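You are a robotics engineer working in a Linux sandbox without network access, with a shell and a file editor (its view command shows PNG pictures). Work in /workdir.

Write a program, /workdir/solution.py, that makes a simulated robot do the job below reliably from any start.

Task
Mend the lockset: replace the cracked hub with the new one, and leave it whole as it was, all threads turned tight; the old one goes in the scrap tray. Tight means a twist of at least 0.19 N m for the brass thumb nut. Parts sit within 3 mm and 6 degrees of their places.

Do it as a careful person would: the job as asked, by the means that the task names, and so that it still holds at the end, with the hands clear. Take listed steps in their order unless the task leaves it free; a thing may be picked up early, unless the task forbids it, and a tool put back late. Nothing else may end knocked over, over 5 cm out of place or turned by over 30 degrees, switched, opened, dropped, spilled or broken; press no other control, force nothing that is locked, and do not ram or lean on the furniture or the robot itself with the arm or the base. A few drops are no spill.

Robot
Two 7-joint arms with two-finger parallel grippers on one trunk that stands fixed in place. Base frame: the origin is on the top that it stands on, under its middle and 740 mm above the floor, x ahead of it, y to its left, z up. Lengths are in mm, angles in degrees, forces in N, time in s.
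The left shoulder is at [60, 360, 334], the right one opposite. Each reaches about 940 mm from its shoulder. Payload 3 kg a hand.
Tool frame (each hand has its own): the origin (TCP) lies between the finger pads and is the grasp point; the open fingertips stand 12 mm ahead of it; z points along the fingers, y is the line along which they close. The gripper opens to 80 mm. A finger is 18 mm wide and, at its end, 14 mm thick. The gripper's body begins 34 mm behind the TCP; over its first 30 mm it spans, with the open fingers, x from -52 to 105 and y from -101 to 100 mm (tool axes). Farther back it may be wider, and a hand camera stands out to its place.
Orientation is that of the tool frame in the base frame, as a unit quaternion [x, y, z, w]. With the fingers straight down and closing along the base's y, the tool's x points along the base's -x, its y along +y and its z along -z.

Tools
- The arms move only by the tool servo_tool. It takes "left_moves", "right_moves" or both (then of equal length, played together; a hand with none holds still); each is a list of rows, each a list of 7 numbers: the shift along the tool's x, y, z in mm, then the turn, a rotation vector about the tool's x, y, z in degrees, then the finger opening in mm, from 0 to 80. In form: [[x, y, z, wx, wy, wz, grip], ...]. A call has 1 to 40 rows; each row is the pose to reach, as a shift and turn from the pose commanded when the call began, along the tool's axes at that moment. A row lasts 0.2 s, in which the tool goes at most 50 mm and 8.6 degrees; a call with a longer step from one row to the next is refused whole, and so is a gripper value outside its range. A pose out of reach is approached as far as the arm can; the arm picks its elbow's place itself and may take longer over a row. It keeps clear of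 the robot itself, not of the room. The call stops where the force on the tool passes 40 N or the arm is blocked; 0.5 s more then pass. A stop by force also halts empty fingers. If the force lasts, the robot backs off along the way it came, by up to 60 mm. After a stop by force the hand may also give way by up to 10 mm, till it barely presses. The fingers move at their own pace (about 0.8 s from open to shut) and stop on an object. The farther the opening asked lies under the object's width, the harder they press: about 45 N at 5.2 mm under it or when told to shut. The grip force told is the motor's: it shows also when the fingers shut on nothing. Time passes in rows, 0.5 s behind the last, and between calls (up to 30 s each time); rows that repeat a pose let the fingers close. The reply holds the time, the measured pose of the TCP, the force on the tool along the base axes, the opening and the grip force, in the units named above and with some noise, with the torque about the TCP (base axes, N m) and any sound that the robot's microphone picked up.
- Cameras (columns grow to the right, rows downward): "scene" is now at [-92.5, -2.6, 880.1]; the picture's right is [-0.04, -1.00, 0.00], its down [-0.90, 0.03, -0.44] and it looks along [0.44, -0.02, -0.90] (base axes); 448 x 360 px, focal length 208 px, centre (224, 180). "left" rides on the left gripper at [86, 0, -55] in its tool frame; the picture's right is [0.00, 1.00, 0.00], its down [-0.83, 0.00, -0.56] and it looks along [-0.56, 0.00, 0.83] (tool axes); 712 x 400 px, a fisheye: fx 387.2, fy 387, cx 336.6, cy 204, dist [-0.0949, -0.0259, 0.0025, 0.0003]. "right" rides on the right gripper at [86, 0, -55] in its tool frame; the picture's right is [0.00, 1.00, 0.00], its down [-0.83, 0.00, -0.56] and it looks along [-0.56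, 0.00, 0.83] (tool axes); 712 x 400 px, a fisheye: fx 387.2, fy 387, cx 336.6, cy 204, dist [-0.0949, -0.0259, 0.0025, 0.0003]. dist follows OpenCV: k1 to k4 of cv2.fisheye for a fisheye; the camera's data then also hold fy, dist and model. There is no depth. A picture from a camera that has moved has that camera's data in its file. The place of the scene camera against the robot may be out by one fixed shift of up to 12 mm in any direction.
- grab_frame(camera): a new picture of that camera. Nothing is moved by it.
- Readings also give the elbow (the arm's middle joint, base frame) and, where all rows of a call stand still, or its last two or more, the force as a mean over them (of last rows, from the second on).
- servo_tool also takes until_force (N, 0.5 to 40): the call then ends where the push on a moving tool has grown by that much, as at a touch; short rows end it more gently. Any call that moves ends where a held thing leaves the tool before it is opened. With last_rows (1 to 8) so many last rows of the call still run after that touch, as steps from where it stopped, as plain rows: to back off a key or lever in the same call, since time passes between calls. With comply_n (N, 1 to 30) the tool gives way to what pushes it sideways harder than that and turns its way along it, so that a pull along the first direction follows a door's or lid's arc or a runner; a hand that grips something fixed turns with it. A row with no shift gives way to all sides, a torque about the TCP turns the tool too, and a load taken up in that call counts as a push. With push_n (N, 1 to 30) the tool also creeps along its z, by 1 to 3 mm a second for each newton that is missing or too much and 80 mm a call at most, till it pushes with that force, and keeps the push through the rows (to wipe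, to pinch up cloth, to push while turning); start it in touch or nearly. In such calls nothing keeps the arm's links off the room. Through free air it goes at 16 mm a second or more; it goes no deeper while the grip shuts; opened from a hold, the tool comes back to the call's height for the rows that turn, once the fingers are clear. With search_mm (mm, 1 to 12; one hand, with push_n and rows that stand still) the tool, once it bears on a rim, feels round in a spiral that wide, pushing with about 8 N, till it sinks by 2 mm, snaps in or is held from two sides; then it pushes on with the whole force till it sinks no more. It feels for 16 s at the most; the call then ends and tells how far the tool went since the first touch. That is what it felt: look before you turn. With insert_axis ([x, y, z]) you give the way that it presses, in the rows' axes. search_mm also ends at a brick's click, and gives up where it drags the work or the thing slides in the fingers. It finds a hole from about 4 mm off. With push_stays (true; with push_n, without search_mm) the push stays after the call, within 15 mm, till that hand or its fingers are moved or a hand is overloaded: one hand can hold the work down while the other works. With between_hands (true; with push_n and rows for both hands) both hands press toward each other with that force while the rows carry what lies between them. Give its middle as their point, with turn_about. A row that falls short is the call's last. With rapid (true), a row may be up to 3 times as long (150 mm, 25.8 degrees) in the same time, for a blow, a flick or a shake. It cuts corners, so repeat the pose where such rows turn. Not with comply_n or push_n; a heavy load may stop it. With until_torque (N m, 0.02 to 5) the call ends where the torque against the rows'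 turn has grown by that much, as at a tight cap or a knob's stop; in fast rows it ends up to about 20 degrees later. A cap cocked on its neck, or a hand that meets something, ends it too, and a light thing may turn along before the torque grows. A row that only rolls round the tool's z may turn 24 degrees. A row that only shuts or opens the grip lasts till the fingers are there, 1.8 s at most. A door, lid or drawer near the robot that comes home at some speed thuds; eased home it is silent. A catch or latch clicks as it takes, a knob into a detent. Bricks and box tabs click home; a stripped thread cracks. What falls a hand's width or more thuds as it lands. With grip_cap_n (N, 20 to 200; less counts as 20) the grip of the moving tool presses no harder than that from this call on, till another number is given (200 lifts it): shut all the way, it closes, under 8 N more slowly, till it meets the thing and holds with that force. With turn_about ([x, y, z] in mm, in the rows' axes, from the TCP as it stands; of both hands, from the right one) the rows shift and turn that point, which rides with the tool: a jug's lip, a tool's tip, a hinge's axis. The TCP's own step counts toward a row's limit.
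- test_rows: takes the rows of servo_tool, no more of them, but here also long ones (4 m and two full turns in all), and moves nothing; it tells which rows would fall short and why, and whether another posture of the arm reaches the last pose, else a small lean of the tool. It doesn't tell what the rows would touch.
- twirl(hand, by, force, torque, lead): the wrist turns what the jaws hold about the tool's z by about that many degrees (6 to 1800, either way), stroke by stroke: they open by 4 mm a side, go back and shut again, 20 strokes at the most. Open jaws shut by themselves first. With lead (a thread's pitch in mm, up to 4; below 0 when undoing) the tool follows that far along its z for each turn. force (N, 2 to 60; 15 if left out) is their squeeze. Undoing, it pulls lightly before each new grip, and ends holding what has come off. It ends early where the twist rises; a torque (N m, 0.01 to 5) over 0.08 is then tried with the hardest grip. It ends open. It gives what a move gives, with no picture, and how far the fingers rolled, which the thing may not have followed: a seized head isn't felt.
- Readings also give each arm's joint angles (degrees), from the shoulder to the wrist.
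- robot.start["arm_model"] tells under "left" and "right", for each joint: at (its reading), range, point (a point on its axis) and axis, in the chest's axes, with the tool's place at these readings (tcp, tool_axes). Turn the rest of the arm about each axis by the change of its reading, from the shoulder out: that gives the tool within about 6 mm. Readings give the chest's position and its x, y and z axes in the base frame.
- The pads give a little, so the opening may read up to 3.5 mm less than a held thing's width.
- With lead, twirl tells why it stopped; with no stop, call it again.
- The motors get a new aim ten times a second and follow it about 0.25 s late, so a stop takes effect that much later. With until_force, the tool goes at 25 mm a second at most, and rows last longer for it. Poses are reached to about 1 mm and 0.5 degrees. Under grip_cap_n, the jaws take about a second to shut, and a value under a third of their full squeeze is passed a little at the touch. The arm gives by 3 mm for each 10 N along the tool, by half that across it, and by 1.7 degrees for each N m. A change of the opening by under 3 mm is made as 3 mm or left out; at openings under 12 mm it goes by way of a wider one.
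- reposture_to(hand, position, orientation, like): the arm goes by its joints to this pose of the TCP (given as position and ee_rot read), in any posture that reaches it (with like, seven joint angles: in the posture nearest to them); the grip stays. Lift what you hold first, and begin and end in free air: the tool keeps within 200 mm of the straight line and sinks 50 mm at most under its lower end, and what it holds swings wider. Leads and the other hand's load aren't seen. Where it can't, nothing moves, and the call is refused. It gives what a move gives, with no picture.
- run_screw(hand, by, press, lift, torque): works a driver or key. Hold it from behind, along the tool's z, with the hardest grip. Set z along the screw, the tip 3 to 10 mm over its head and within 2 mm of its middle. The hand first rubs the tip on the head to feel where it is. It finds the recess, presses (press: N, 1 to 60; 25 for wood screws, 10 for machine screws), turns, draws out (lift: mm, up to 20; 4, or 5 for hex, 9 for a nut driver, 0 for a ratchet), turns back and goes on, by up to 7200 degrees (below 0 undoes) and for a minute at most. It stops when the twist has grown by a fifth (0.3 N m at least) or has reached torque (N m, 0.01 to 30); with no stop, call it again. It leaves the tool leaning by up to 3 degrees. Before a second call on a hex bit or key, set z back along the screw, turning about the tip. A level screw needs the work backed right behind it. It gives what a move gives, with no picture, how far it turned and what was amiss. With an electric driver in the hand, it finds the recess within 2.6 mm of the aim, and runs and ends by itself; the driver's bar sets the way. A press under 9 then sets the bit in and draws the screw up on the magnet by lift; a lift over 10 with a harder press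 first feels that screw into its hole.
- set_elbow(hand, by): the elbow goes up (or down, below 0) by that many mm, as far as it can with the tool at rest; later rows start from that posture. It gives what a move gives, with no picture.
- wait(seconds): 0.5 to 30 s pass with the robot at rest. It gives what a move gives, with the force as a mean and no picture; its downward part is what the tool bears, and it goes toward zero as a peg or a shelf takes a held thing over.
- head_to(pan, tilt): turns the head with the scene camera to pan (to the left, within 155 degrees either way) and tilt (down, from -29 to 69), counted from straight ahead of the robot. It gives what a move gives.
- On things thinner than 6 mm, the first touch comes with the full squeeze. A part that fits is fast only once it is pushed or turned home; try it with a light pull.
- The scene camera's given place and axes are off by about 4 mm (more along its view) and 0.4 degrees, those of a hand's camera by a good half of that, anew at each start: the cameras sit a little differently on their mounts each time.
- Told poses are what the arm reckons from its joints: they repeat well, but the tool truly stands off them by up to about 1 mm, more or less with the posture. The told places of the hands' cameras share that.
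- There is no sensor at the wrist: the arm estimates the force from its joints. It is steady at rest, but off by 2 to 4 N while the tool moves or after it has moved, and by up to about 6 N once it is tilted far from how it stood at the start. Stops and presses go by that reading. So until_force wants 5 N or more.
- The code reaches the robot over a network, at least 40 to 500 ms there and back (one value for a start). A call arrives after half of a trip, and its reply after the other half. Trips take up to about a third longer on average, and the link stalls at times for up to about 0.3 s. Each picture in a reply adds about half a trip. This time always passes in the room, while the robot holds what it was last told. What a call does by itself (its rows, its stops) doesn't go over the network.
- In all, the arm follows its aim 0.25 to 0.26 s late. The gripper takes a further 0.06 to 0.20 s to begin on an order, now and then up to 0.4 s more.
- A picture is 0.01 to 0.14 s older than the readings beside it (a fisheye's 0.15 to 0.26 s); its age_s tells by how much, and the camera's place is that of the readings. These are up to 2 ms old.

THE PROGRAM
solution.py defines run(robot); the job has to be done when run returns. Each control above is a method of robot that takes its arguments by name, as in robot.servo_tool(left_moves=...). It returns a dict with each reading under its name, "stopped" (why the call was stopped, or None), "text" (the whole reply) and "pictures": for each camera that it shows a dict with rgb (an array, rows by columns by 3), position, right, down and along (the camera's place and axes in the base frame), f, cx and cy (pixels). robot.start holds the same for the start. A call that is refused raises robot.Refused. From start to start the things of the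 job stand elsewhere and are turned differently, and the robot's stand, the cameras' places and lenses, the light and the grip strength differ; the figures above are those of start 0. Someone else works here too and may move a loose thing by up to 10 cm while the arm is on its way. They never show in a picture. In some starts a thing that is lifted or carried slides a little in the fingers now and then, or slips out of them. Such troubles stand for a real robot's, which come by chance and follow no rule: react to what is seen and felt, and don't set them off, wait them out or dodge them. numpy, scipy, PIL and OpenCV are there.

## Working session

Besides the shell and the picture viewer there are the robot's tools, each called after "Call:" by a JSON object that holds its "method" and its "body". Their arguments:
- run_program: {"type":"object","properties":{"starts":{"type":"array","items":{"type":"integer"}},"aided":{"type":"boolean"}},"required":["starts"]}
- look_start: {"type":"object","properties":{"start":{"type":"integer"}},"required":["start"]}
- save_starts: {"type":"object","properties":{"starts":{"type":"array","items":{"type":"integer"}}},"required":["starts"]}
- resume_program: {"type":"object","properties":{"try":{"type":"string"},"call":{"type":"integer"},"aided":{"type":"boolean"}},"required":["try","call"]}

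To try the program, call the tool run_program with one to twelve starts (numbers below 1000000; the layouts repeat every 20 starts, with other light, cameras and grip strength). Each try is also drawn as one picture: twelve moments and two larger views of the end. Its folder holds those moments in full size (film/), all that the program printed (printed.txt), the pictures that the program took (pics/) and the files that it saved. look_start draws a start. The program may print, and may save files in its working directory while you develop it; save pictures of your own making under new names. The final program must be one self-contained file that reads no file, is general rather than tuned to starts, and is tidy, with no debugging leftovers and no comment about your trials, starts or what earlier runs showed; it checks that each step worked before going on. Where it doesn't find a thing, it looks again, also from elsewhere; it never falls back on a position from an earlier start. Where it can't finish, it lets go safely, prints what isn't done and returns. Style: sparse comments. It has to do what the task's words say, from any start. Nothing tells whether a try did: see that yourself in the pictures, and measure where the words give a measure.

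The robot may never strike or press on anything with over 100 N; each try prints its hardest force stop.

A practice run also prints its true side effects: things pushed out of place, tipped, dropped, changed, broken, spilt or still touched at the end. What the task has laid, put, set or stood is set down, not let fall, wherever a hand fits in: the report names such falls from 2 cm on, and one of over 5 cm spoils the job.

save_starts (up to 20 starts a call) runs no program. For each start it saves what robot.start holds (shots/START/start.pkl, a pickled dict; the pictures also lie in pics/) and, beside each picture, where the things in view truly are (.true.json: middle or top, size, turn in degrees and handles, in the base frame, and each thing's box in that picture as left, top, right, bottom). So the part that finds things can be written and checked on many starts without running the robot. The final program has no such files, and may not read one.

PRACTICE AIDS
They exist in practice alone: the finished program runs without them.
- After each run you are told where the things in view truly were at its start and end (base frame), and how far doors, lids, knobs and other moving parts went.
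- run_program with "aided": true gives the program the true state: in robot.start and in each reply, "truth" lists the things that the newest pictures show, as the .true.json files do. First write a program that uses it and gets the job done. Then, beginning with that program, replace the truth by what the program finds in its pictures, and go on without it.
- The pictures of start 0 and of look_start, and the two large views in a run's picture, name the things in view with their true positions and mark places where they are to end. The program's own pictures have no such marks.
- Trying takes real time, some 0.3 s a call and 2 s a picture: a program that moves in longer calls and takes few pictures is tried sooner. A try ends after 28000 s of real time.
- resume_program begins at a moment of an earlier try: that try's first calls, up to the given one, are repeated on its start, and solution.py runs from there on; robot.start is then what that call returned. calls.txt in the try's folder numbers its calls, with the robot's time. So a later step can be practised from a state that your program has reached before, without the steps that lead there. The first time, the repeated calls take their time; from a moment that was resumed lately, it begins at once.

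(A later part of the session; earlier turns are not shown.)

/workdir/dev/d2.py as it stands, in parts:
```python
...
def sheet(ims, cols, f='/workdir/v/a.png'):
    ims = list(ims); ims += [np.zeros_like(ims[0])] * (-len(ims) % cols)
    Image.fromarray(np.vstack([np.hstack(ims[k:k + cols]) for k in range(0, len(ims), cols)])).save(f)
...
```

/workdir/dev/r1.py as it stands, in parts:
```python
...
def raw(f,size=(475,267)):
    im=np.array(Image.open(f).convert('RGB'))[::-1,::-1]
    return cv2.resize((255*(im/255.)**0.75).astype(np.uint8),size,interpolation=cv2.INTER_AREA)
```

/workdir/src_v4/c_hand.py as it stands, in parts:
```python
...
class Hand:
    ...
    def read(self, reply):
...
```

Call:
{"method": "run_program", "body": {"starts": [22,23,24,25,26,27,28,29,30,31]}}

```text
start 22: the program ran to its end; ended at 949 s after 492 calls; force stops 0; side effects: none; picture: runs/025_start22/film.png
truly, at the start (base frame, mm): new hub middle [358.0, -132.0, 31.0], turned -146.0 degrees; lock cover middle [375.0, 120.0, 49.0], turned -90.0 degrees; knob rose middle [375.0, 88.0, 49.0], turned -90.0 degrees; porcelain door knob middle [375.0, 88.0, 64.0], turned -90.0 degrees; brass thumb nut middle [339.0, 181.0, 50.0], turned -90.0 degrees; brass thumb nut middle [411.0, 59.0, 50.0], turned -90.0 degrees; scrap tray top [455.0, -195.0, 16.0], turned -90.0 degrees; lock leaflet middle [655.0, 120.0, 133.0], turned -90.0 degrees; scrap tray middle [455.0, -195.0, 23.0], turned -90.0 degrees; lock case middle [375.0, 129.0, 34.0], turned -90.0 degrees; lock work board middle [375.0, 120.0, 24.0], turned -90.0 degrees; drop cloth middle [479.0, -439.0, 25.0], its own corners [[558.0, -536.0, 7.0], [511.0, -442.0, 1.0], [560.0, -362.0,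 40.0], [396.0, -436.0, 3.0]], 16% lying open; filler spreader middle [881.0, -407.0, 169.0], turned 95.0 degrees; wax tin middle [940.0, 360.0, 175.0], turned 90.0 degrees
truly, at the end (base frame, mm): lock cover middle [373.0, 121.0, 48.0], turned -90.0 degrees; knob rose middle [373.0, 88.0, 49.0], turned -90.0 degrees; porcelain door knob middle [374.0, 87.0, 64.0], turned -88.0 degrees; brass thumb nut middle [338.0, 181.0, 50.0], turned -94.0 degrees; brass thumb nut middle [409.0, 59.0, 50.0], turned -116.0 degrees; cracked hub middle [455.0, -195.0, 35.0], turned -90.0 degrees; scrap tray top [455.0, -194.0, 16.0], turned -90.0 degrees; drop cloth middle [479.0, -439.0, 25.0], its own corners [[558.0, -536.0, 7.0], [511.0, -442.0, 1.0], [560.0, -362.0, 40.0], [396.0, -436.0, 3.0]], 16% lying open; filler spreader middle [881.0, -407.0, 169.0], turned 95.0 degrees; scrap tray middle [455.0, -194.0, 23.0], turned -90.0 degrees
Trying again: the lever is not where it was.
Trying again: the lever slipped out of the fingers.
Trying again: the lever has slid in the fingers.
Trying again: the knob slipped out of the fingers.
The lock is mended.

start 23: the program ran to its end; ended at 1083 s after 520 calls; force stops 0; side effects: none; picture: runs/025_start23/film.png
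truly, at the start (base frame, mm): new hub middle [280.0, -17.0, 31.0], turned 159.0 degrees; lock cover middle [375.0, 120.0, 49.0], turned -90.0 degrees; knob rose middle [375.0, 88.0, 49.0], turned -90.0 degrees; porcelain door knob middle [375.0, 88.0, 64.0], turned -90.0 degrees; brass thumb nut middle [339.0, 181.0, 50.0], turned -90.0 degrees; brass thumb nut middle [411.0, 59.0, 50.0], turned -90.0 degrees; scrap tray top [391.0, -163.0, 16.0], turned -169.0 degrees; lock leaflet middle [655.0, 120.0, 133.0], turned -90.0 degrees; lock case middle [375.0, 128.0, 34.0], turned -90.0 degrees; lock work board middle [375.0, 120.0, 24.0], turned -90.0 degrees; paint brush middle [1002.0, -82.0, 167.0], turned 170.0 degrees; filler spreader middle [881.0, -407.0, 169.0], turned 95.0 degrees; scrap tray middle [391.0, -163.0, 23.0], turned -169.0 degrees; drop cloth middle [478.0, -440.0, 25.0], its own corners [[558.0, -537.0, 7.0], [511.0, -443.0, 1.0], [560.0, -362.0, 40.0], [396.0, -436.0, 3.0]], 16% lying open
truly, at the end (base frame, mm): lock cover middle [376.0, 121.0, 48.0], turned -90.0 degrees; knob rose middle [376.0, 88.0, 49.0], turned -90.0 degrees; porcelain door knob middle [375.0, 88.0, 64.0], turned -86.0 degrees; brass thumb nut middle [340.0, 181.0, 50.0], turned -63.0 degrees; brass thumb nut middle [411.0, 58.0, 50.0], turned -97.0 degrees; cracked hub middle [391.0, -163.0, 35.0], turned -90.0 degrees; scrap tray top [391.0, -163.0, 16.0], turned -169.0 degrees; drop cloth middle [478.0, -440.0, 25.0], its own corners [[558.0, -537.0, 7.0], [511.0, -443.0, 1.0], [560.0, -362.0, 40.0], [396.0, -436.0, 3.0]], 16% lying open; filler spreader middle [881.0, -407.0, 169.0], turned 95.0 degrees
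Trying again: the lever does not sit as it should.
Trying again: the lever has slid in the fingers.
Trying again: the cover does not sit as it should.
The lock is mended.

start 24: the program ran to its end; ended at 799 s after 379 calls; force stops 0; side effects: none; picture: runs/025_start24/film.png
truly, at the start (base frame, mm): new hub middle [255.0, 56.0, 31.0], turned 36.0 degrees; lock cover middle [375.0, 220.0, 49.0], turned -90.0 degrees; knob rose middle [375.0, 188.0, 49.0], turned -90.0 degrees; porcelain door knob middle [375.0, 188.0, 64.0], turned -90.0 degrees; brass thumb nut middle [339.0, 281.0, 50.0], turned -90.0 degrees; brass thumb nut middle [411.0, 159.0, 50.0], turned -90.0 degrees; scrap tray top [382.0, -54.0, 16.0], turned -4.0 degrees; lock leaflet middle [655.0, 220.0, 133.0], turned -90.0 degrees; scrap tray middle [382.0, -54.0, 23.0], turned -4.0 degrees; paint brush middle [1002.0, 18.0, 167.0], turned 170.0 degrees; lock case middle [375.0, 229.0, 34.0], turned -90.0 degrees; lock work board middle [375.0, 220.0, 24.0], turned -90.0 degrees
truly, at the end (base frame, mm): lock cover middle [375.0, 222.0, 48.0], turned -90.0 degrees; knob rose middle [375.0, 190.0, 49.0], turned -90.0 degrees; porcelain door knob middle [375.0, 189.0, 64.0], turned -90.0 degrees; brass thumb nut middle [338.0, 282.0, 50.0], turned -56.0 degrees; brass thumb nut middle [410.0, 160.0, 50.0], turned -95.0 degrees; cracked hub middle [381.0, -55.0, 35.0], turned -90.0 degrees; scrap tray top [382.0, -54.0, 16.0], turned -4.0 degrees; drop cloth middle [479.0, -339.0, 25.0], its own corners [[558.0, -436.0, 7.0], [511.0, -342.0, 1.0], [560.0, -262.0, 40.0], [396.0, -336.0, 3.0]], 16% lying open; lock leaflet middle [655.0, 220.0, 133.0],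 turned -90.0 degrees; lock case middle [374.0, 229.0, 34.0], turned -90.0 degrees; lock work board middle [375.0, 220.0, 24.0], turned -90.0 degrees
The lock is mended.

start 25: the program ran to its end; ended at 775 s after 413 calls; force stops 0; side effects: none; picture: runs/025_start25/film.png
truly, at the start (base frame, mm): new hub middle [219.0, -61.0, 31.0], turned -142.0 degrees; lock cover middle [325.0, 70.0, 49.0], turned -90.0 degrees; knob rose middle [325.0, 38.0, 49.0], turned -90.0 degrees; porcelain door knob middle [325.0, 38.0, 64.0], turned -90.0 degrees; brass thumb nut middle [289.0, 131.0, 50.0], turned -90.0 degrees; brass thumb nut middle [361.0, 9.0, 50.0], turned -90.0 degrees; scrap tray top [342.0, -146.0, 16.0], turned 46.0 degrees; lock leaflet middle [608.0, 108.0, 133.0], turned -91.0 degrees; wax tin middle [890.0, 310.0, 175.0], turned 90.0 degrees; scrap tray middle [342.0, -146.0, 23.0], turned 46.0 degrees; wax pad middle [880.0, 470.0, 175.0]; small spray bottle trigger middle [840.0, 619.0, 340.0], turned to -0.0 degrees (shut 0.0, open 20.0)
truly, at the end (base frame, mm): lock cover middle [324.0, 71.0, 48.0], turned -90.0 degrees; knob rose middle [324.0, 38.0, 49.0], turned -89.0 degrees; porcelain door knob middle [325.0, 38.0, 64.0], turned -89.0 degrees; brass thumb nut middle [288.0, 132.0, 50.0], turned -91.0 degrees; brass thumb nut middle [360.0, 10.0, 50.0], turned -126.0 degrees; cracked hub middle [343.0, -146.0, 35.0], turned -90.0 degrees; scrap tray top [342.0, -146.0, 16.0], turned 46.0 degrees; drop cloth middle [428.0, -490.0, 25.0], its own corners [[508.0, -587.0, 7.0], [461.0, -493.0, 1.0], [510.0, -412.0, 40.0], [346.0, -486.0, 3.0]], 16% lying open; filler spreader middle [831.0, -457.0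, 169.0], turned 95.0 degrees; small spray bottle middle [840.0, 650.0, 272.0], turned 90.0 degrees; wax pad middle [880.0, 470.0, 175.0]
truly, parts that move: small spray bottle trigger turns from 0 (shut) to 20 (open) degrees: -0 at the start, -0 to -0 on the way, -0 at the end
Trying again: the knob has slid in the fingers.
The lock is mended.

start 26: the program ran to its end; ended at 895 s after 390 calls; force stops 0; side effects: none; picture: runs/025_start26/film.png
truly, at the start (base frame, mm): new hub middle [345.0, -61.0, 31.0], turned -99.0 degrees; lock cover middle [375.0, 70.0, 49.0], turned -90.0 degrees; knob rose middle [375.0, 38.0, 49.0], turned -90.0 degrees; porcelain door knob middle [375.0, 38.0, 64.0], turned -90.0 degrees; brass thumb nut middle [339.0, 131.0, 50.0], turned -90.0 degrees; brass thumb nut middle [411.0, 9.0, 50.0], turned -90.0 degrees; scrap tray top [455.0, -245.0, 16.0], turned -90.0 degrees; scrap tray middle [455.0, -245.0, 23.0], turned -90.0 degrees; lock leaflet middle [658.0, 91.0, 133.0], turned -90.0 degrees; wax tin middle [940.0, 310.0, 175.0], turned 90.0 degrees; lock case middle [375.0, 79.0, 34.0], turned -90.0 degrees; lock work board middle [375.0, 70.0, 24.0], turned -90.0 degrees; drop cloth middle [479.0, -489.0, 25.0], its own corners [[558.0, -586.0, 7.0], [511.0, -492.0, 1.0], [560.0, -412.0, 40.0], [396.0, -486.0, 3.0]], 16% lying open; wax pad middle [930.0, 470.0, 175.0]; small spray bottle trigger middle [890.0, 620.0, 340.0], turned to -0.0 degrees (shut 0.0, open 20.0)
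truly, at the end (base frame, mm): lock cover middle [377.0, 70.0, 48.0], turned -90.0 degrees; knob rose middle [376.0, 37.0, 49.0], turned -91.0 degrees; porcelain door knob middle [376.0, 37.0, 64.0], turned -91.0 degrees; brass thumb nut middle [340.0, 130.0, 50.0], turned -92.0 degrees; brass thumb nut middle [412.0, 8.0, 50.0], turned -124.0 degrees; cracked hub middle [457.0, -245.0, 35.0], turned -90.0 degrees; scrap tray top [455.0, -245.0, 16.0], turned -90.0 degrees; drop cloth middle [479.0, -489.0, 25.0], its own corners [[558.0, -586.0, 7.0], [511.0, -492.0, 1.0], [560.0, -412.0, 40.0], [396.0, -486.0, 3.0]], 16% lying open; scrap tray middle [455.0, -245.0, 23.0], turned -90.0 degrees; small spray bottle trigger middle [890.0, 620.0, 340.0], turned to -0.0 degrees (shut 0.0, open 20.0); filler spreader middle [881.0, -457.0, 169.0], turned 95.0 degrees; small spray bottle middle [890.0, 650.0, 272.0], turned 90.0 degrees
truly, parts that move: small spray bottle trigger turns from 0 (shut) to 20 (open) degrees: -0 at the start, -0 to -0 on the way, -0 at the end
The lock is mended.

start 27: the program ran to its end; ended at 787 s after 405 calls; force stops 0; side effects: none; picture: runs/025_start27/film.png
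truly, at the start (base frame, mm): new hub middle [320.0, -2.0, 31.0], turned 16.0 degrees; lock cover middle [375.0, 170.0, 49.0], turned -90.0 degrees; knob rose middle [375.0, 138.0, 49.0], turned -90.0 degrees; porcelain door knob middle [375.0, 138.0, 64.0], turned -90.0 degrees; brass thumb nut middle [339.0, 231.0, 50.0], turned -90.0 degrees; brass thumb nut middle [411.0, 109.0, 50.0], turned -90.0 degrees; scrap tray top [455.0, -145.0, 16.0], turned -90.0 degrees; scrap tray middle [455.0, -145.0, 23.0], turned -90.0 degrees; lock leaflet middle [659.0, 157.0, 133.0], turned -89.0 degrees; drop cloth middle [478.0, -390.0, 25.0], its own corners [[558.0, -487.0, 7.0], [511.0, -393.0, 1.0], [560.0, -312.0, 40.0], [396.0, -386.0, 3.0]], 16% lying open
truly, at the end (base frame, mm): lock cover middle [375.0, 171.0, 48.0], turned -90.0 degrees; knob rose middle [377.0, 139.0, 49.0], turned -90.0 degrees; porcelain door knob middle [377.0, 139.0, 64.0], turned -90.0 degrees; brass thumb nut middle [340.0, 232.0, 50.0], turned -60.0 degrees; brass thumb nut middle [412.0, 109.0, 50.0], turned -106.0 degrees; cracked hub middle [456.0, -145.0, 35.0], turned -90.0 degrees; scrap tray top [456.0, -145.0, 16.0], turned -90.0 degrees; drop cloth middle [478.0, -390.0, 25.0], its own corners [[558.0, -487.0, 7.0], [511.0, -393.0, 1.0], [560.0, -312.0, 40.0], [396.0, -386.0, 3.0]], 16% lying open
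Trying again: the lever has slid in the fingers.
The lock is mended.

start 28: the program ran to its end; ended at 2012 s after 1004 calls; force stops 3, the hardest at 40 N; side effects: drop cloth was pushed out of place; picture: runs/025_start28/film.png
truly, at the start (base frame, mm): new hub middle [322.0, -12.0, 31.0], turned 95.0 degrees; lock cover middle [375.0, 170.0, 49.0], turned -90.0 degrees; knob rose middle [375.0, 138.0, 49.0], turned -90.0 degrees; porcelain door knob middle [375.0, 138.0, 64.0], turned -90.0 degrees; brass thumb nut middle [339.0, 231.0, 50.0], turned -90.0 degrees; brass thumb nut middle [411.0, 109.0, 50.0], turned -90.0 degrees; scrap tray top [455.0, -145.0, 16.0], turned -90.0 degrees; scrap tray middle [455.0, -145.0, 23.0], turned -90.0 degrees; lock leaflet middle [655.0, 170.0, 133.0], turned -90.0 degrees; lock case middle [375.0, 178.0, 34.0], turned -90.0 degrees; drop cloth middle [478.0, -390.0, 25.0], its own corners [[558.0, -487.0, 7.0], [511.0, -393.0, 1.0], [560.0, -312.0, 40.0], [396.0, -386.0, 3.0]], 16% lying open; lock work board middle [375.0, 170.0, 24.0], turned -90.0 degrees; filler spreader middle [881.0, -357.0, 169.0], turned 95.0 degrees
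truly, at the end (base frame, mm): new hub middle [322.0, -12.0, 31.0], turned 95.0 degrees; lock cover middle [374.0, 170.0, 49.0], turned -90.0 degrees; knob rose middle [247.0, -73.0, 18.0], turned 53.0 degrees; porcelain door knob middle [474.0, 469.0, 57.0], turned -96.0 degrees; brass thumb nut middle [338.0, 231.0, 50.0], turned -90.0 degrees; brass thumb nut middle [410.0, 109.0, 50.0], turned -90.0 degrees; cracked hub middle [374.0, 138.0, 35.0], turned -90.0 degrees; scrap tray top [469.0, -152.0, 16.0], turned -77.0 degrees; drop cloth middle [483.0, -463.0, 25.0], its own corners [[568.0, -512.0, 12.0], [524.0, -442.0, 1.0], [510.0, -337.0, 9.0], [379.0, -457.0, 3.0]], 15% lying open
Trying again: the rose slipped out of the fingers.
Trying again: the rose slipped out of the fingers.
Trying again: the rose slipped out of the fingers.
Trying again: the fingers did not get at the rose.
Trying again: the rose does not stay upright.
Trying again: the rose slipped out of the fingers.
Trying again: the rose does not stay upright.
Stopped: the rose slipped out of the fingers. Not done: take the rose off, take the nut off, take the nut off, take the cover off, take the lever off, scrap the cracked hub, fit the new hub, fit the lever, fit the cover, put a nut on, tighten it, put a nut on, tighten it, fit the rose, fit the knob.

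start 29: the program ran to its end; ended at 3117 s after 669 calls; force stops 0; side effects: none; picture: runs/025_start29/film.png
truly, at the start (base frame, mm): new hub middle [335.0, 94.0, 31.0], turned 107.0 degrees; lock cover middle [375.0, 220.0, 49.0], turned -90.0 degrees; knob rose middle [375.0, 188.0, 49.0], turned -90.0 degrees; porcelain door knob middle [375.0, 188.0, 64.0], turned -90.0 degrees; brass thumb nut middle [339.0, 281.0, 50.0], turned -90.0 degrees; brass thumb nut middle [411.0, 159.0, 50.0], turned -90.0 degrees; scrap tray top [455.0, -95.0, 16.0], turned -90.0 degrees; lock leaflet middle [655.0, 220.0, 133.0], turned -90.0 degrees; scrap tray middle [455.0, -95.0, 23.0], turned -90.0 degrees; lock case middle [375.0, 229.0, 34.0], turned -90.0 degrees; lock work board middle [375.0, 220.0, 24.0], turned -90.0 degrees; paint brush middle [1002.0, 18.0, 167.0], turned 170.0 degrees
truly, at the end (base frame, mm): new hub middle [376.0, 188.0, 35.0], turned 90.0 degrees; latch lever middle [357.0, 210.0, 32.0], turned -90.0 degrees; lock cover middle [252.0, 229.0, 28.0], turned -90.0 degrees; knob rose middle [432.0, 93.0, 18.0], turned -90.0 degrees; porcelain door knob middle [476.0, 521.0, 57.0], turned -90.0 degrees; brass thumb nut middle [269.0, 147.0, 19.0], turned -15.0 degrees; brass thumb nut middle [479.0, 146.0, 19.0], turned -74.0 degrees; cracked hub middle [455.0, -94.0, 35.0], turned -89.0 degrees; scrap tray top [455.0, -95.0, 16.0], turned -90.0 degrees; drop cloth middle [479.0, -339.0, 25.0], its own corners [[558.0, -436.0, 7.0], [511.0, -342.0, 1.0], [560.0, -262.0, 40.0], [396.0, -336.0, 3.0]], 16% lying open; lock leaflet middle [655.0, 220.0, 133.0], turned -90.0 degrees; lock case middle [376.0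, 228.0, 34.0], turned -90.0 degrees; lock work board middle [375.0, 220.0, 24.0], turned -90.0 degrees
Trying again: the nut slipped out of the fingers.
Trying again: the cover is not where it was.
Trying again: the right hand fell short of its goal.
Trying again: the right hand fell short of its goal.
Trying again: the right hand fell short of its goal.
Trying again: the right hand fell short of its goal.
Trying again: the right hand fell short of its goal.
Trying again: the right hand fell short of its goal.
Stopped: the right hand fell short of its goal. Not done: fit the cover, put a nut on, tighten it, put a nut on, tighten it, fit the rose, fit the knob.

start 30: the program ran to its end; ended at 743 s after 402 calls; force stops 0; side effects: none; picture: runs/025_start30/film.png
truly, at the start (base frame, mm): new hub middle [360.0, -150.0, 31.0], turned -31.0 degrees; lock cover middle [325.0, 70.0, 49.0], turned -90.0 degrees; knob rose middle [325.0, 38.0, 49.0], turned -90.0 degrees; porcelain door knob middle [325.0, 38.0, 64.0], turned -90.0 degrees; brass thumb nut middle [289.0, 131.0, 50.0], turned -90.0 degrees; brass thumb nut middle [361.0, 9.0, 50.0], turned -90.0 degrees; scrap tray top [405.0, -245.0, 16.0], turned -90.0 degrees; lock leaflet middle [613.0, -13.0, 133.0], turned -91.0 degrees; wax tin middle [890.0, 310.0, 175.0], turned 90.0 degrees; scrap tray middle [405.0, -245.0, 23.0], turned -90.0 degrees; lock case middle [325.0, 78.0, 34.0], turned -90.0 degrees; drop cloth middle [428.0, -490.0, 25.0], its own corners [[508.0, -587.0, 7.0], [461.0, -493.0, 1.0], [510.0, -412.0, 40.0], [346.0, -486.0, 3.0]], 16% lying open; lock work board middle [325.0, 70.0, 24.0], turned -90.0 degrees; filler spreader middle [831.0, -457.0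, 169.0], turned 95.0 degrees; wax pad middle [880.0, 470.0, 175.0]; paint pot middle [990.0, 100.0, 190.0], turned 90.0 degrees
truly, at the end (base frame, mm): lock cover middle [326.0, 70.0, 48.0], turned -91.0 degrees; knob rose middle [326.0, 36.0, 49.0], turned -89.0 degrees; porcelain door knob middle [325.0, 36.0, 64.0], turned -90.0 degrees; brass thumb nut middle [290.0, 131.0, 50.0], turned -103.0 degrees; brass thumb nut middle [361.0, 8.0, 50.0], turned -128.0 degrees; cracked hub middle [392.0, -245.0, 35.0], turned -85.0 degrees; scrap tray top [402.0, -246.0, 16.0], turned -90.0 degrees; drop cloth middle [428.0, -490.0, 25.0], its own corners [[508.0, -587.0, 7.0], [461.0, -493.0, 1.0], [510.0, -412.0, 40.0], [346.0, -486.0, 3.0]], 16% lying open; filler spreader middle [831.0, -457.0, 169.0], turned 95.0 degrees; small spray bottle middle [840.0, 650.0, 272.0], turned 90.0 degrees; scrap tray middle [402.0, -246.0, 23.0], turned -90.0 degrees; wax pad middle [880.0, 470.0, 175.0]
Trying again: the lever has slid in the fingers.
The lock is mended.

start 31: the program ran to its end; ended at 993 s after 423 calls; force stops 0; side effects: none; picture: runs/025_start31/film.png
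truly, at the start (base frame, mm): new hub middle [357.0, -116.0, 31.0], turned 57.0 degrees; lock cover middle [375.0, 170.0, 49.0], turned -90.0 degrees; knob rose middle [375.0, 138.0, 49.0], turned -90.0 degrees; porcelain door knob middle [375.0, 138.0, 64.0], turned -90.0 degrees; brass thumb nut middle [339.0, 231.0, 50.0], turned -90.0 degrees; brass thumb nut middle [411.0, 109.0, 50.0], turned -90.0 degrees; scrap tray top [455.0, -145.0, 16.0], turned -90.0 degrees; scrap tray middle [455.0, -145.0, 23.0], turned -90.0 degrees; filler spreader middle [881.0, -357.0, 169.0], turned 95.0 degrees; lock leaflet middle [655.0, 170.0, 133.0], turned -90.0 degrees; paint brush middle [1002.0, -32.0, 167.0], turned 170.0 degrees; lock case middle [375.0, 178.0, 34.0], turned -90.0 degrees; lock work board middle [375.0, 170.0, 24.0], turned -90.0 degrees; drop cloth middle [478.0, -390.0, 25.0], its own corners [[558.0, -487.0, 7.0], [511.0, -393.0, 1.0], [560.0, -312.0, 40.0], [396.0, -386.0, 3.0]], 16% lying open
truly, at the end (base frame, mm): lock cover middle [375.0, 170.0, 48.0], turned -90.0 degrees; knob rose middle [376.0, 138.0, 49.0], turned -89.0 degrees; porcelain door knob middle [376.0, 138.0, 64.0], turned -95.0 degrees; brass thumb nut middle [339.0, 230.0, 50.0], turned -78.0 degrees; brass thumb nut middle [411.0, 108.0, 50.0], turned -104.0 degrees; cracked hub middle [434.0, -145.0, 35.0], turned -90.0 degrees; scrap tray top [451.0, -145.0, 16.0], turned -90.0 degrees; drop cloth middle [478.0, -390.0, 25.0], its own corners [[558.0, -487.0, 7.0], [511.0, -393.0, 1.0], [560.0, -312.0, 40.0], [396.0, -386.0, 3.0]], 16% lying open
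Trying again: the lever has slid in the fingers.
Trying again: the fingers did not get at the rose.
The lock is mended.
```

```bash
cd /workdir; ls runs/025_start28 | head; ls runs/025_start28/pics | wc -l; head -c 1500 runs/025_start28/calls.txt; echo; tail -c 1500 runs/025_start29/calls.txt; cat dev/lg.sh dev/seg.sh
```

```text
calls.txt
film
film.png
pics
printed.txt
solution.py
368
1 2.9 s servo_tool
2 3.0 s grab_frame
3 5.4 s servo_tool
4 5.5 s grab_frame
5 8.1 s servo_tool
6 8.2 s grab_frame
7 10.0 s servo_tool
8 10.1 s grab_frame
9 12.2 s servo_tool
10 12.3 s grab_frame
11 15.3 s servo_tool
12 15.4 s grab_frame
13 20.7 s servo_tool
14 20.8 s grab_frame
15 25.1 s servo_tool
16 25.2 s grab_frame
17 28.2 s servo_tool
18 28.2 s grab_frame
19 29.3 s servo_tool
20 30.3 s servo_tool
21 31.1 s servo_tool
22 32.5 s servo_tool
23 34.1 s servo_tool
24 36.1 s servo_tool
25 37.6 s servo_tool
26 41.4 s servo_tool
27 41.5 s grab_frame
28 42.8 s servo_tool
29 46.6 s servo_tool
30 47.5 s servo_tool
31 48.8 s servo_tool
32 50.8 s servo_tool
33 55.2 s servo_tool
34 55.3 s grab_frame
35 57.1 s servo_tool
36 57.2 s grab_frame
37 59.2 s servo_tool
38 59.3 s grab_frame
39 62.4 s servo_tool
40 62.5 s grab_frame
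41 67.7 s servo_tool
42 67.8 s grab_frame
43 72.3 s servo_tool
44 72.4 s grab_frame
45 74.1 s servo_tool
46 74.2 s grab_frame
47 87.7 s servo_tool
48 87.8 s grab_frame
49 90.4 s servo_tool
50 90.5 s grab_frame
51 94.6 s servo_tool
52 94.7 s grab_frame
53 103.1 s servo_tool
54 103.2 s grab_frame
55 104.4 s servo_tool
56 105.2 s servo_tool
57 106.0 s servo_tool
58 107.4 s servo_tool
59 108.9 s servo_tool
60 110.0 s servo_tool
61 111.5 s servo_tool
62 112.8 s servo_tool
63 114.0 s servo_tool
64 114.9 s servo_tool
65 116.9 s servo_tool
66 117.0 s grab_frame
67 126.0 s servo_tool
68 126.1 s grab_frame
69 128.8 s servo_tool
70 128.9 s grab_frame
71 133.0 s servo_tool
72 13
ervo_tool
608 2745.3 s grab_frame
609 2748.1 s servo_tool
610 2748.2 s grab_frame
611 2752.4 s servo_tool
612 2752.5 s grab_frame
613 2785.0 s servo_tool
614 2785.2 s grab_frame
615 2787.9 s servo_tool
616 2788.0 s grab_frame
617 2792.2 s servo_tool
618 2792.3 s grab_frame
619 2826.2 s servo_tool
620 2828.3 s servo_tool
621 2828.5 s grab_frame
622 2836.9 s servo_tool
623 2842.1 s servo_tool
624 2844.1 s servo_tool
625 2844.2 s grab_frame
626 2847.0 s servo_tool
627 2847.2 s grab_frame
628 2851.3 s servo_tool
629 2851.4 s grab_frame
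630 2883.9 s servo_tool
631 2884.1 s grab_frame
632 2886.9 s servo_tool
633 2887.0 s grab_frame
634 2891.2 s servo_tool
635 2891.3 s grab_frame
636 2922.7 s servo_tool
637 2922.9 s grab_frame
638 2925.6 s servo_tool
639 2925.7 s grab_frame
640 2929.9 s servo_tool
641 2930.0 s grab_frame
642 2961.9 s servo_tool
643 2962.1 s grab_frame
644 2970.2 s servo_tool
645 2972.5 s servo_tool
646 2977.2 s reposture_to
647 2981.6 s servo_tool
648 2981.7 s grab_frame
649 2990.7 s servo_tool
650 2990.8 s grab_frame
651 2993.5 s servo_tool
652 2993.7 s grab_frame
653 2997.8 s servo_tool
654 2997.9 s grab_frame
655 3030.4 s servo_tool
656 3030.6 s grab_frame
657 3033.4 s servo_tool
658 3033.6 s grab_frame
659 3037.7 s servo_tool
660 3037.8 s grab_frame
661 3070.3 s servo_tool
662 3070.6 s grab_frame
663 3073.4 s servo_tool
664 3073.5 s grab_frame
665 3077.7 s servo_tool
666 3077.8 s grab_frame
667 3111.1 s servo_tool
668 3112.2 s servo_tool
669 3116.6 s servo_tool
#!/bin/bash
# lg.sh run : condensed log
grep -v "  lie \|servo\|PIC\|calib\|twirl\|TEST\|inspect took" /workdir/runs/$1/log.txt | cut -c1-${2:-150}
#!/bin/bash
# seg.sh run pattern nth before after word : log segment with the truth of one part only
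f=/workdir/runs/$1/log.txt; [ -f $f ] || f=/workdir/runs/$1/printed.txt; n=$(grep -n "$2" $f | sed -n "$3p" | cut -d: -f1)
sed -n "$((n-$4)),$((n+$5))p" $f | grep -v "  lie \|took\|TEST" | python3 -c "
import sys,re
last=None
for l in sys.stdin:
    l=l.rstrip()
    if ' PIC ' in l:
        t='; '.join(x for x in re.sub(r'.*PIC \w+ ','',l).split('; ') if '$6' in x)
        if t!=last: print(l.split(' PIC')[0],'PIC',t)
        last=t
    elif '${7:-}'=='' and ' servo ' in l and 'stopped' not in l: continue
    else: print(re.sub(r' +',' ',re.sub(r' j \[.*?\]','',l))[:150])
"
```

View /workdir/runs/025_start28/film.png

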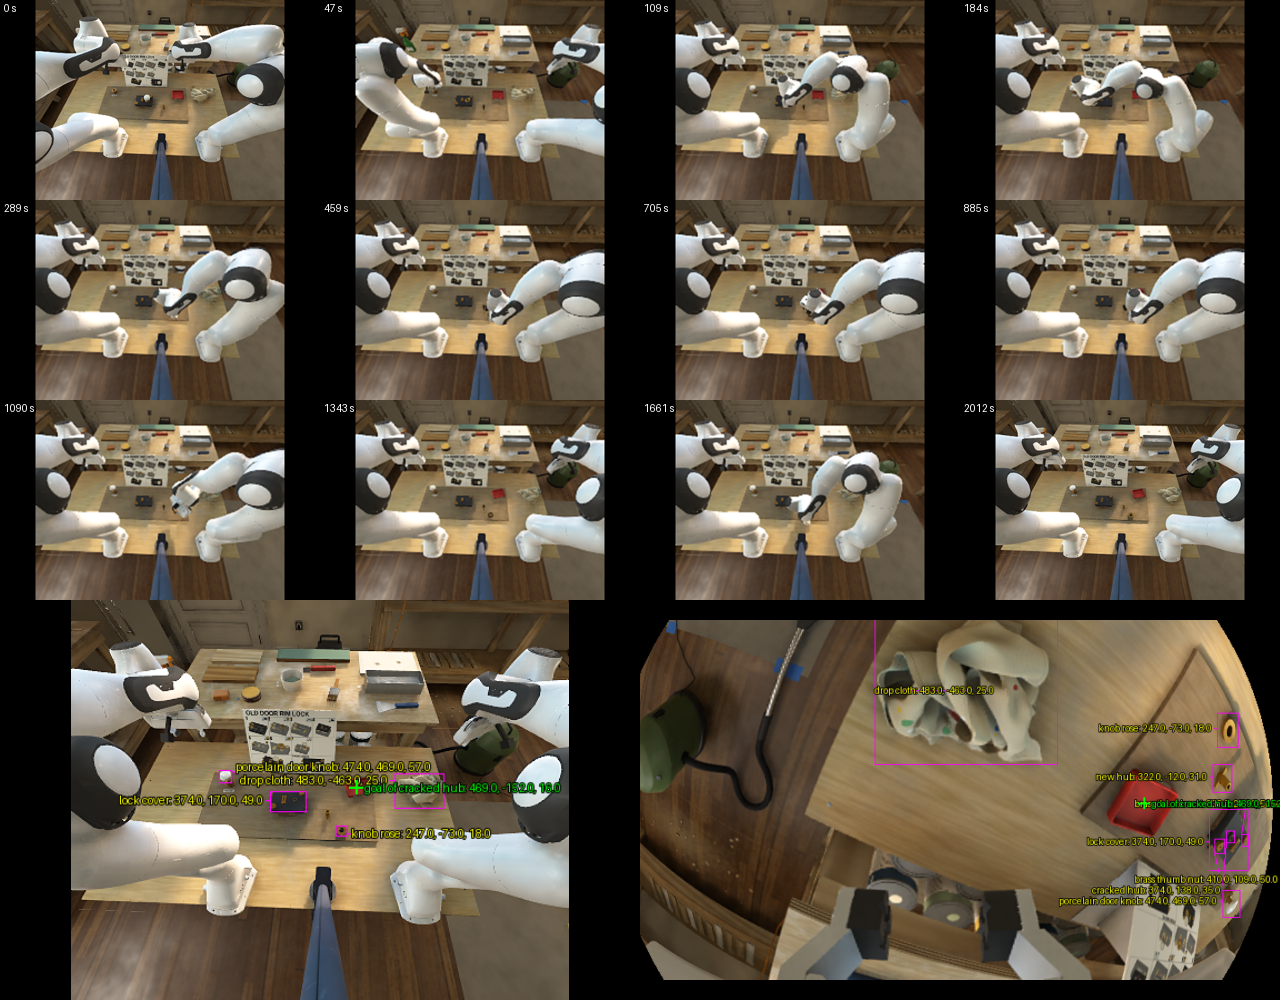

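View /workdir/runs/025_start29/film.png

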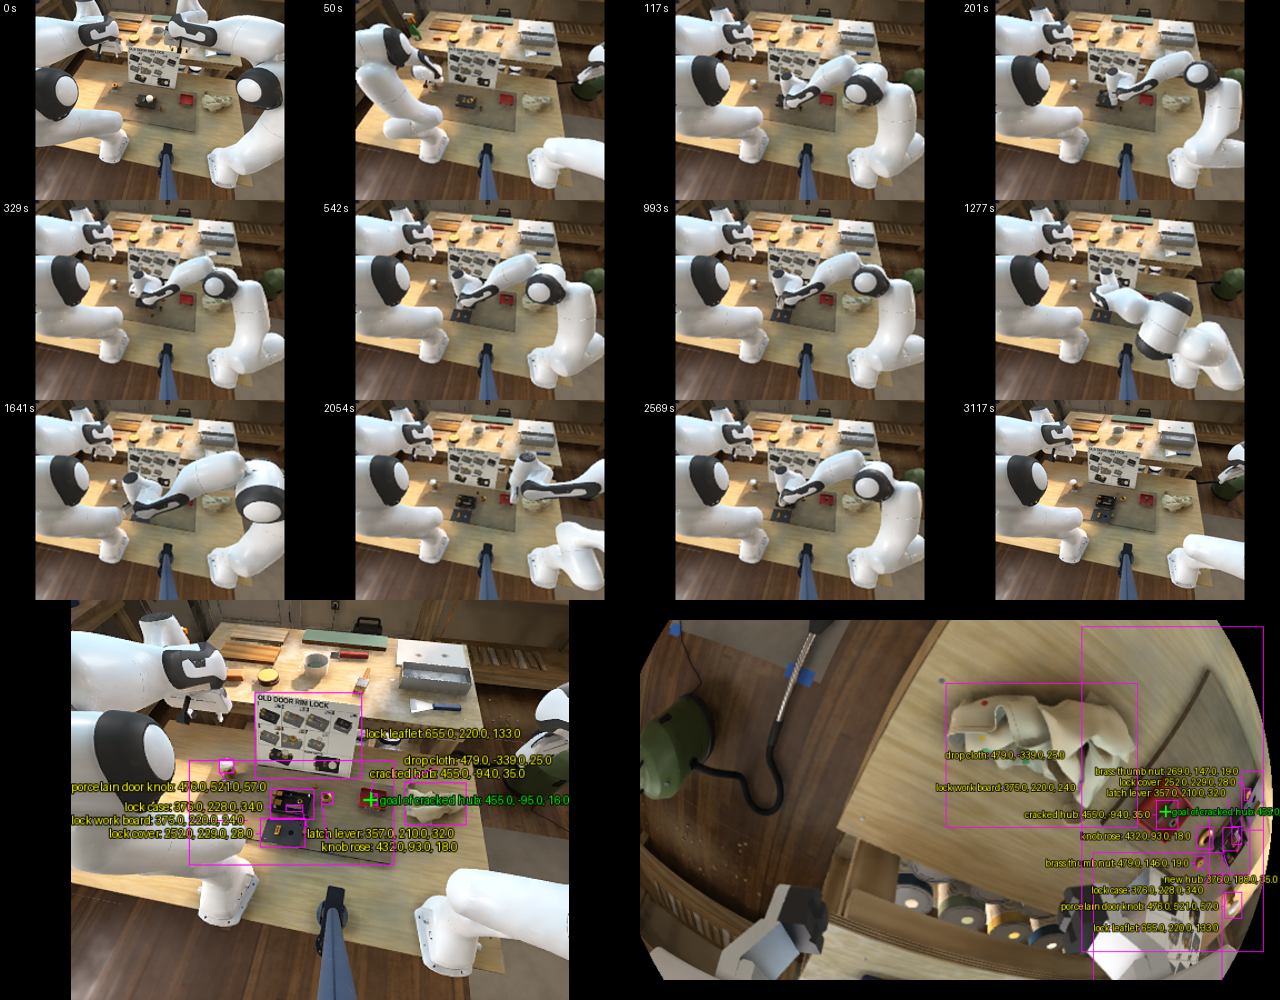

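```bash
cd /workdir; ls runs/025_start29/pics | grep png | tr '\n' ' ' | cut -c1-3000; echo; awk '{print $1,$2,$4}' runs/025_start29/calls.txt | awk 'NR>1 && $2-p>12 {print $0, $2-p} {p=$2}' | head -60; cat dev/r1.py dev/r2.py dev/r3.py dev/off.py
```

```text
000_left.png 000_right.png 000_scene.png 002_scene.png 004_left.png 007_left.png 009_left.png 011_left.png 014_left.png 017_left.png 019_left.png 022_left.png 033_left.png 042_right.png 044_right.png 046_right.png 049_right.png 052_right.png 054_right.png 057_right.png 060_right.png 062_right.png 065_right.png 068_right.png 083_right.png 122_right.png 157_right.png 160_right.png 162_right.png 164_right.png 166_right.png 180_right.png 194_right.png 197_right.png 211_right.png 214_right.png 216_right.png 218_right.png 227_right.png 238_right.png 240_right.png 242_right.png 251_right.png 260_right.png 262_right.png 264_right.png 266_right.png 268_right.png 270_right.png 273_right.png 275_right.png 277_right.png 280_right.png 282_right.png 284_right.png 287_right.png 289_right.png 291_right.png 295_right.png 297_right.png 299_right.png 301_right.png 304_right.png 306_right.png 308_right.png 311_right.png 313_right.png 315_right.png 317_right.png 320_right.png 322_right.png 324_right.png 327_right.png 329_right.png 331_right.png 333_right.png 336_right.png 338_right.png 340_right.png 342_right.png 344_right.png 347_right.png 351_right.png 354_right.png 356_right.png 358_right.png 360_right.png 362_right.png 364_right.png 367_right.png 369_right.png 371_right.png 373_right.png 376_right.png 378_right.png 380_right.png 382_right.png 384_right.png 386_right.png 389_right.png 391_right.png 393_right.png 395_right.png 397_right.png 399_right.png 401_right.png 406_left.png 410_right.png 412_right.png 414_right.png 417_right.png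 419_right.png 421_right.png 423_right.png 425_right.png 427_right.png 430_right.png 432_right.png 434_right.png 436_right.png 438_right.png 440_right.png 442_right.png 445_right.png 447_right.png 449_right.png 451_right.png 456_right.png 458_right.png 460_right.png 463_right.png 465_right.png 467_right.png 469_right.png 471_right.png 473_right.png 475_right.png 479_right.png 481_right.png 483_right.png 485_right.png 487_right.png 489_right.png 491_right.png 494_right.png 496_right.png 498_right.png 500_right.png 502_right.png 504_right.png 506_right.png 508_right.png 511_right.png 513_right.png 515_right.png 517_right.png 519_right.png 521_right.png 525_left.png 530_right.png 532_right.png 534_right.png 536_right.png 538_right.png 540_right.png 542_right.png 544_right.png 546_right.png 549_right.png 551_right.png 553_right.png 555_right.png 557_right.png 559_right.png 561_right.png 563_right.png 565_right.png 567_right.png 570_right.png 572_right.png 574_right.png 576_right.png 592_right.png 594_right.png 596_right.png 598_right.png 601_right.png 603_right.png 605_right.png 607_right.png 609_right.png 611_right.png 614_right.png 616_right.png 618_right.png 620_right.png 623_right.png 625_right.png 627_right.png 629_right.png 631_right.png 633_right.png 635_right.png 637_right.png 639_right.png 641_right.png 644_right.png 646_right.png 648_right.png 650_right.png 652_right.png 654_right.png 656_right.png 658_right.png 660_right.png 66

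47 92.2 servo_tool 12.9
241 502.2 servo_tool 32.4
247 542.0 servo_tool 32.5
253 582.5 servo_tool 33.2
262 634.6 servo_tool 32.5
268 676.2 servo_tool 34.2
276 726.8 servo_tool 32.4
282 766.7 servo_tool 32.5
290 815.5 servo_tool 32.4
296 855.3 servo_tool 32.5
302 893.7 servo_tool 31.1
312 952.8 servo_tool 32.5
318 992.6 servo_tool 32.5
324 1034.3 servo_tool 34.3
332 1085.6 servo_tool 32.7
338 1125.4 servo_tool 32.5
346 1174.8 servo_tool 32.6
352 1213.1 servo_tool 30.9
364 1277.3 servo_tool 32.4
370 1317.4 servo_tool 32.5
376 1357.8 servo_tool 33
384 1409.1 servo_tool 32.5
390 1449.0 servo_tool 32.5
396 1488.3 servo_tool 31.9
409 1560.4 servo_tool 32.6
415 1600.2 servo_tool 32.5
421 1640.8 servo_tool 33.3
430 1692.7 servo_tool 32.5
436 1732.6 servo_tool 32.5
442 1774.3 servo_tool 34.3
450 1823.7 servo_tool 32.4
456 1863.6 servo_tool 32.5
464 1912.7 servo_tool 30.9
476 1974.3 servo_tool 32.5
482 2014.2 servo_tool 32.5
488 2054.4 servo_tool 32.9
496 2104.6 servo_tool 32.5
502 2144.6 servo_tool 32.5
508 2183.9 servo_tool 31.9
516 2231.3 test_rows 30.2
538 2304.9 servo_tool 32.5
544 2344.7 servo_tool 32.5
550 2385.1 servo_tool 33
559 2436.4 servo_tool 32.5
565 2476.2 servo_tool 32.4
571 2517.9 servo_tool 34.3
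579 2568.6 servo_tool 32.5
585 2608.4 servo_tool 32.5
593 2656.5 servo_tool 32.5
599 2696.5 servo_tool 32.7
607 2745.2 servo_tool 32.5
613 2785.0 servo_tool 32.5
619 2826.2 servo_tool 33.9
630 2883.9 servo_tool 32.5
636 2922.7 servo_tool 31.4
642 2961.9 servo_tool 31.9
655 3030.4 servo_tool 32.5
661 3070.3 servo_tool 32.5
667 3111.1 servo_tool 33.3
exec(open('/workdir/dev/off.py').read())
import os
def logof(run): return R+run+('/log.txt' if os.path.exists(R+run+'/log.txt') else '/printed.txt')
def pics(run):
    calls=[int(m) for m in re.findall(r'^\[(\d+)\] PIC', open(logof(run)).read(), re.M)]
    files=[f for f in sorted(glob.glob(R+run+'/pics/*.png'), key=lambda f:int(f.split('/')[-1].split('_')[0])) if '/000_' not in f]
    return dict(zip(calls,files[-len(calls):] if len(files)==len(calls)+1 else files))
def truths(run):
    return {int(m[0]):m[1] for m in re.findall(r'^\[(\d+)\] PIC \w+ (.*)', open(logof(run)).read(), re.M)}
def raw(f,size=(475,267)):
    im=np.array(Image.open(f).convert('RGB'))[::-1,::-1]
    return cv2.resize((255*(im/255.)**0.75).astype(np.uint8),size,interpolation=cv2.INTER_AREA)
exec(open('/workdir/dev/r1.py').read())
_note=note
def note(*a):
    if a[0]!='  lie' or VERB: _note(*a)
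VERB=False
def replay(run, call, verbose=False):
    global VERB; VERB=verbose
    job,s=restored(f'{R}{run}/inspect{call}.pkl'); P=pics(run); calls=[c for c in P if c>call]
    part=job.bench.parts[s['part']]; used=[]
    def look(hand, vp):
        c=calls.pop(0); p=load(P[c]); side=P[c].split('_')[-1][:-4]; used.append(View(p, getattr(job,side).mount)); return used[-1]
    job.look=look; job.use=lambda h:h
    t=time.time(); fits=job.inspect(part,s['guess'],part.pose); print('   took',round(time.time()-t), [x for x in truths(run)[call].split('; ') if x.split()[0] in part.name])
    return job,part,fits,used
if __name__=='__main__':
  ims=[]
  for a in sys.argv[1:]:
    run,call=a.split(':'); job,part,fits,views=replay(run,int(call))
    if fits:
        p,m=max(fits,key=lambda f:f[1]); part.pose=p
        ims.append(overlay(views[0],seen_from(part.solid.outline,p,views[0].eye),(300,240)))
        if m>0.5:
            hand=job.usual(part); t=time.time(); ways=job.ways_to_grip(hand,part); print('   ways',len(ways),[(w[0],w[2],w[3]) for w in ways[:1]],round(time.time()-t,1))
  if ims: sheet(ims,4)
__name__='x'
exec(open('/workdir/dev/r2.py').read())
ims=[]
for a in sys.argv[1:]:
    run,call=a.split(':'); job,part,fits,views=replay(run,int(call),True)
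    p,m=max(fits,key=lambda f:f[1])
    ims+=[overlay(v,seen_from(part.solid.outline,p,v.eye),(380,330)) for v in views]
sheet(ims,3)
import sys, pickle, json, glob, time, re
from PIL import Image
src=''.join(open(f'/workdir/src/{f}.py').read() for f in 'a_vision b_parts c_bench c_hand d_look e_job'.split())
exec(open('/workdir/dev/d2.py').read())
exec(compile(src,'sol','exec'))
def note(*a): print('  *', *[round(float(x), 2) if isinstance(x, (float, np.floating)) else x for x in a])
class Fake:
    class Refused(Exception): pass
    start = pickle.load(open('/workdir/shots/0/start.pkl','rb'))
def everything(job):
    b = job.bench
    return (b.lock, b.stand, b.tray, *b.parts, job.left, job.right)
def restored(f):
    job=Job(Fake()); s=pickle.load(open(f,'rb'))
    for o, d in zip(everything(job), s['things']): vars(o).update(d)
    job.active = s['active'] and getattr(job, s['active'])
    return job, s
```

```bash
cd /workdir; cat dev/d2.py; cat > dev/s1.py <<'P'
__name__='x'
exec(open('/workdir/dev/r1.py').read())
run=sys.argv[1]; lo,hi=int(sys.argv[2]),int(sys.argv[3]); step=int(sys.argv[4]) if len(sys.argv)>4 else 1
files=[f for f in sorted(glob.glob(R+run+'/pics/*.png'), key=lambda f:int(f.split('/')[-1].split('_')[0])) if lo<=int(f.split('/')[-1].split('_')[0])<=hi][::step]
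ims=[]
for f in files[:20]:
    im=raw(f,(356,200)).copy(); cv2.putText(im,f.split('/')[-1][:-4],(5,15),0,0.5,(0,255,0),1); ims.append(im)
sheet(ims,4)
P
python dev/s1.py 025_start29 194 277
```

```text
import sys, pickle, json, glob, time
from PIL import Image
exec(open('/workdir/src/a_vision.py').read()); exec(open('/workdir/src/b_parts.py').read())
np.set_printoptions(precision=2, suppress=True, linewidth=200)
R='/workdir/runs/'
def load(f):
    if f.endswith('.pkl'): return list(pickle.load(open(f, 'rb'))['pictures'].values())[0]
    p = json.load(open(f[:-4] + '.json')); p['rgb'] = np.array(Image.open(f).convert('RGB')); return p
def overlay(v, shape, size=(400,330), pad=12, gam=0.7):
    uv = v.pixels(shape[:, :3]); uv = uv[v.sees(uv)]
    if not len(uv): return np.zeros((size[1], size[0], 3), np.uint8)
    lo = np.maximum(uv.min(0) - pad, 0).astype(int); hi = np.minimum(uv.max(0) + pad, v.image.shape[1::-1]).astype(int)
    im = (255 * (np.asarray(v.picture['rgb'])[lo[1]:hi[1], lo[0]:hi[0]] / 255.) ** gam).astype(np.uint8)
    zoom = min(size[0] / im.shape[1], size[1] / im.shape[0])
    im = cv2.resize(im, None, fx=zoom, fy=zoom, interpolation=cv2.INTER_CUBIC)
    for p in ((uv - lo + .5) * zoom - .5): cv2.circle(im, tuple(np.round(p * 4).astype(int)), 4, (0, 255, 0), -1, cv2.LINE_AA, 2)
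    if 'dist' in v.picture: im = np.ascontiguousarray(im[::-1, ::-1])
    o = np.zeros((size[1], size[0], 3), np.uint8); im = im[:size[1], :size[0]]; o[:im.shape[0], :im.shape[1]] = im
    return o
def sheet(ims, cols, f='/workdir/v/a.png'):
    ims = list(ims); ims += [np.zeros_like(ims[0])] * (-len(ims) % cols)
    Image.fromarray(np.vstack([np.hstack(ims[k:k + cols]) for k in range(0, len(ims), cols)])).save(f)
def truth(i):
    return {x['name']:x for x in json.load(open(glob.glob(f'/workdir/shots/{i}/pics/*scene*.true.json')[0]))['things']}
```

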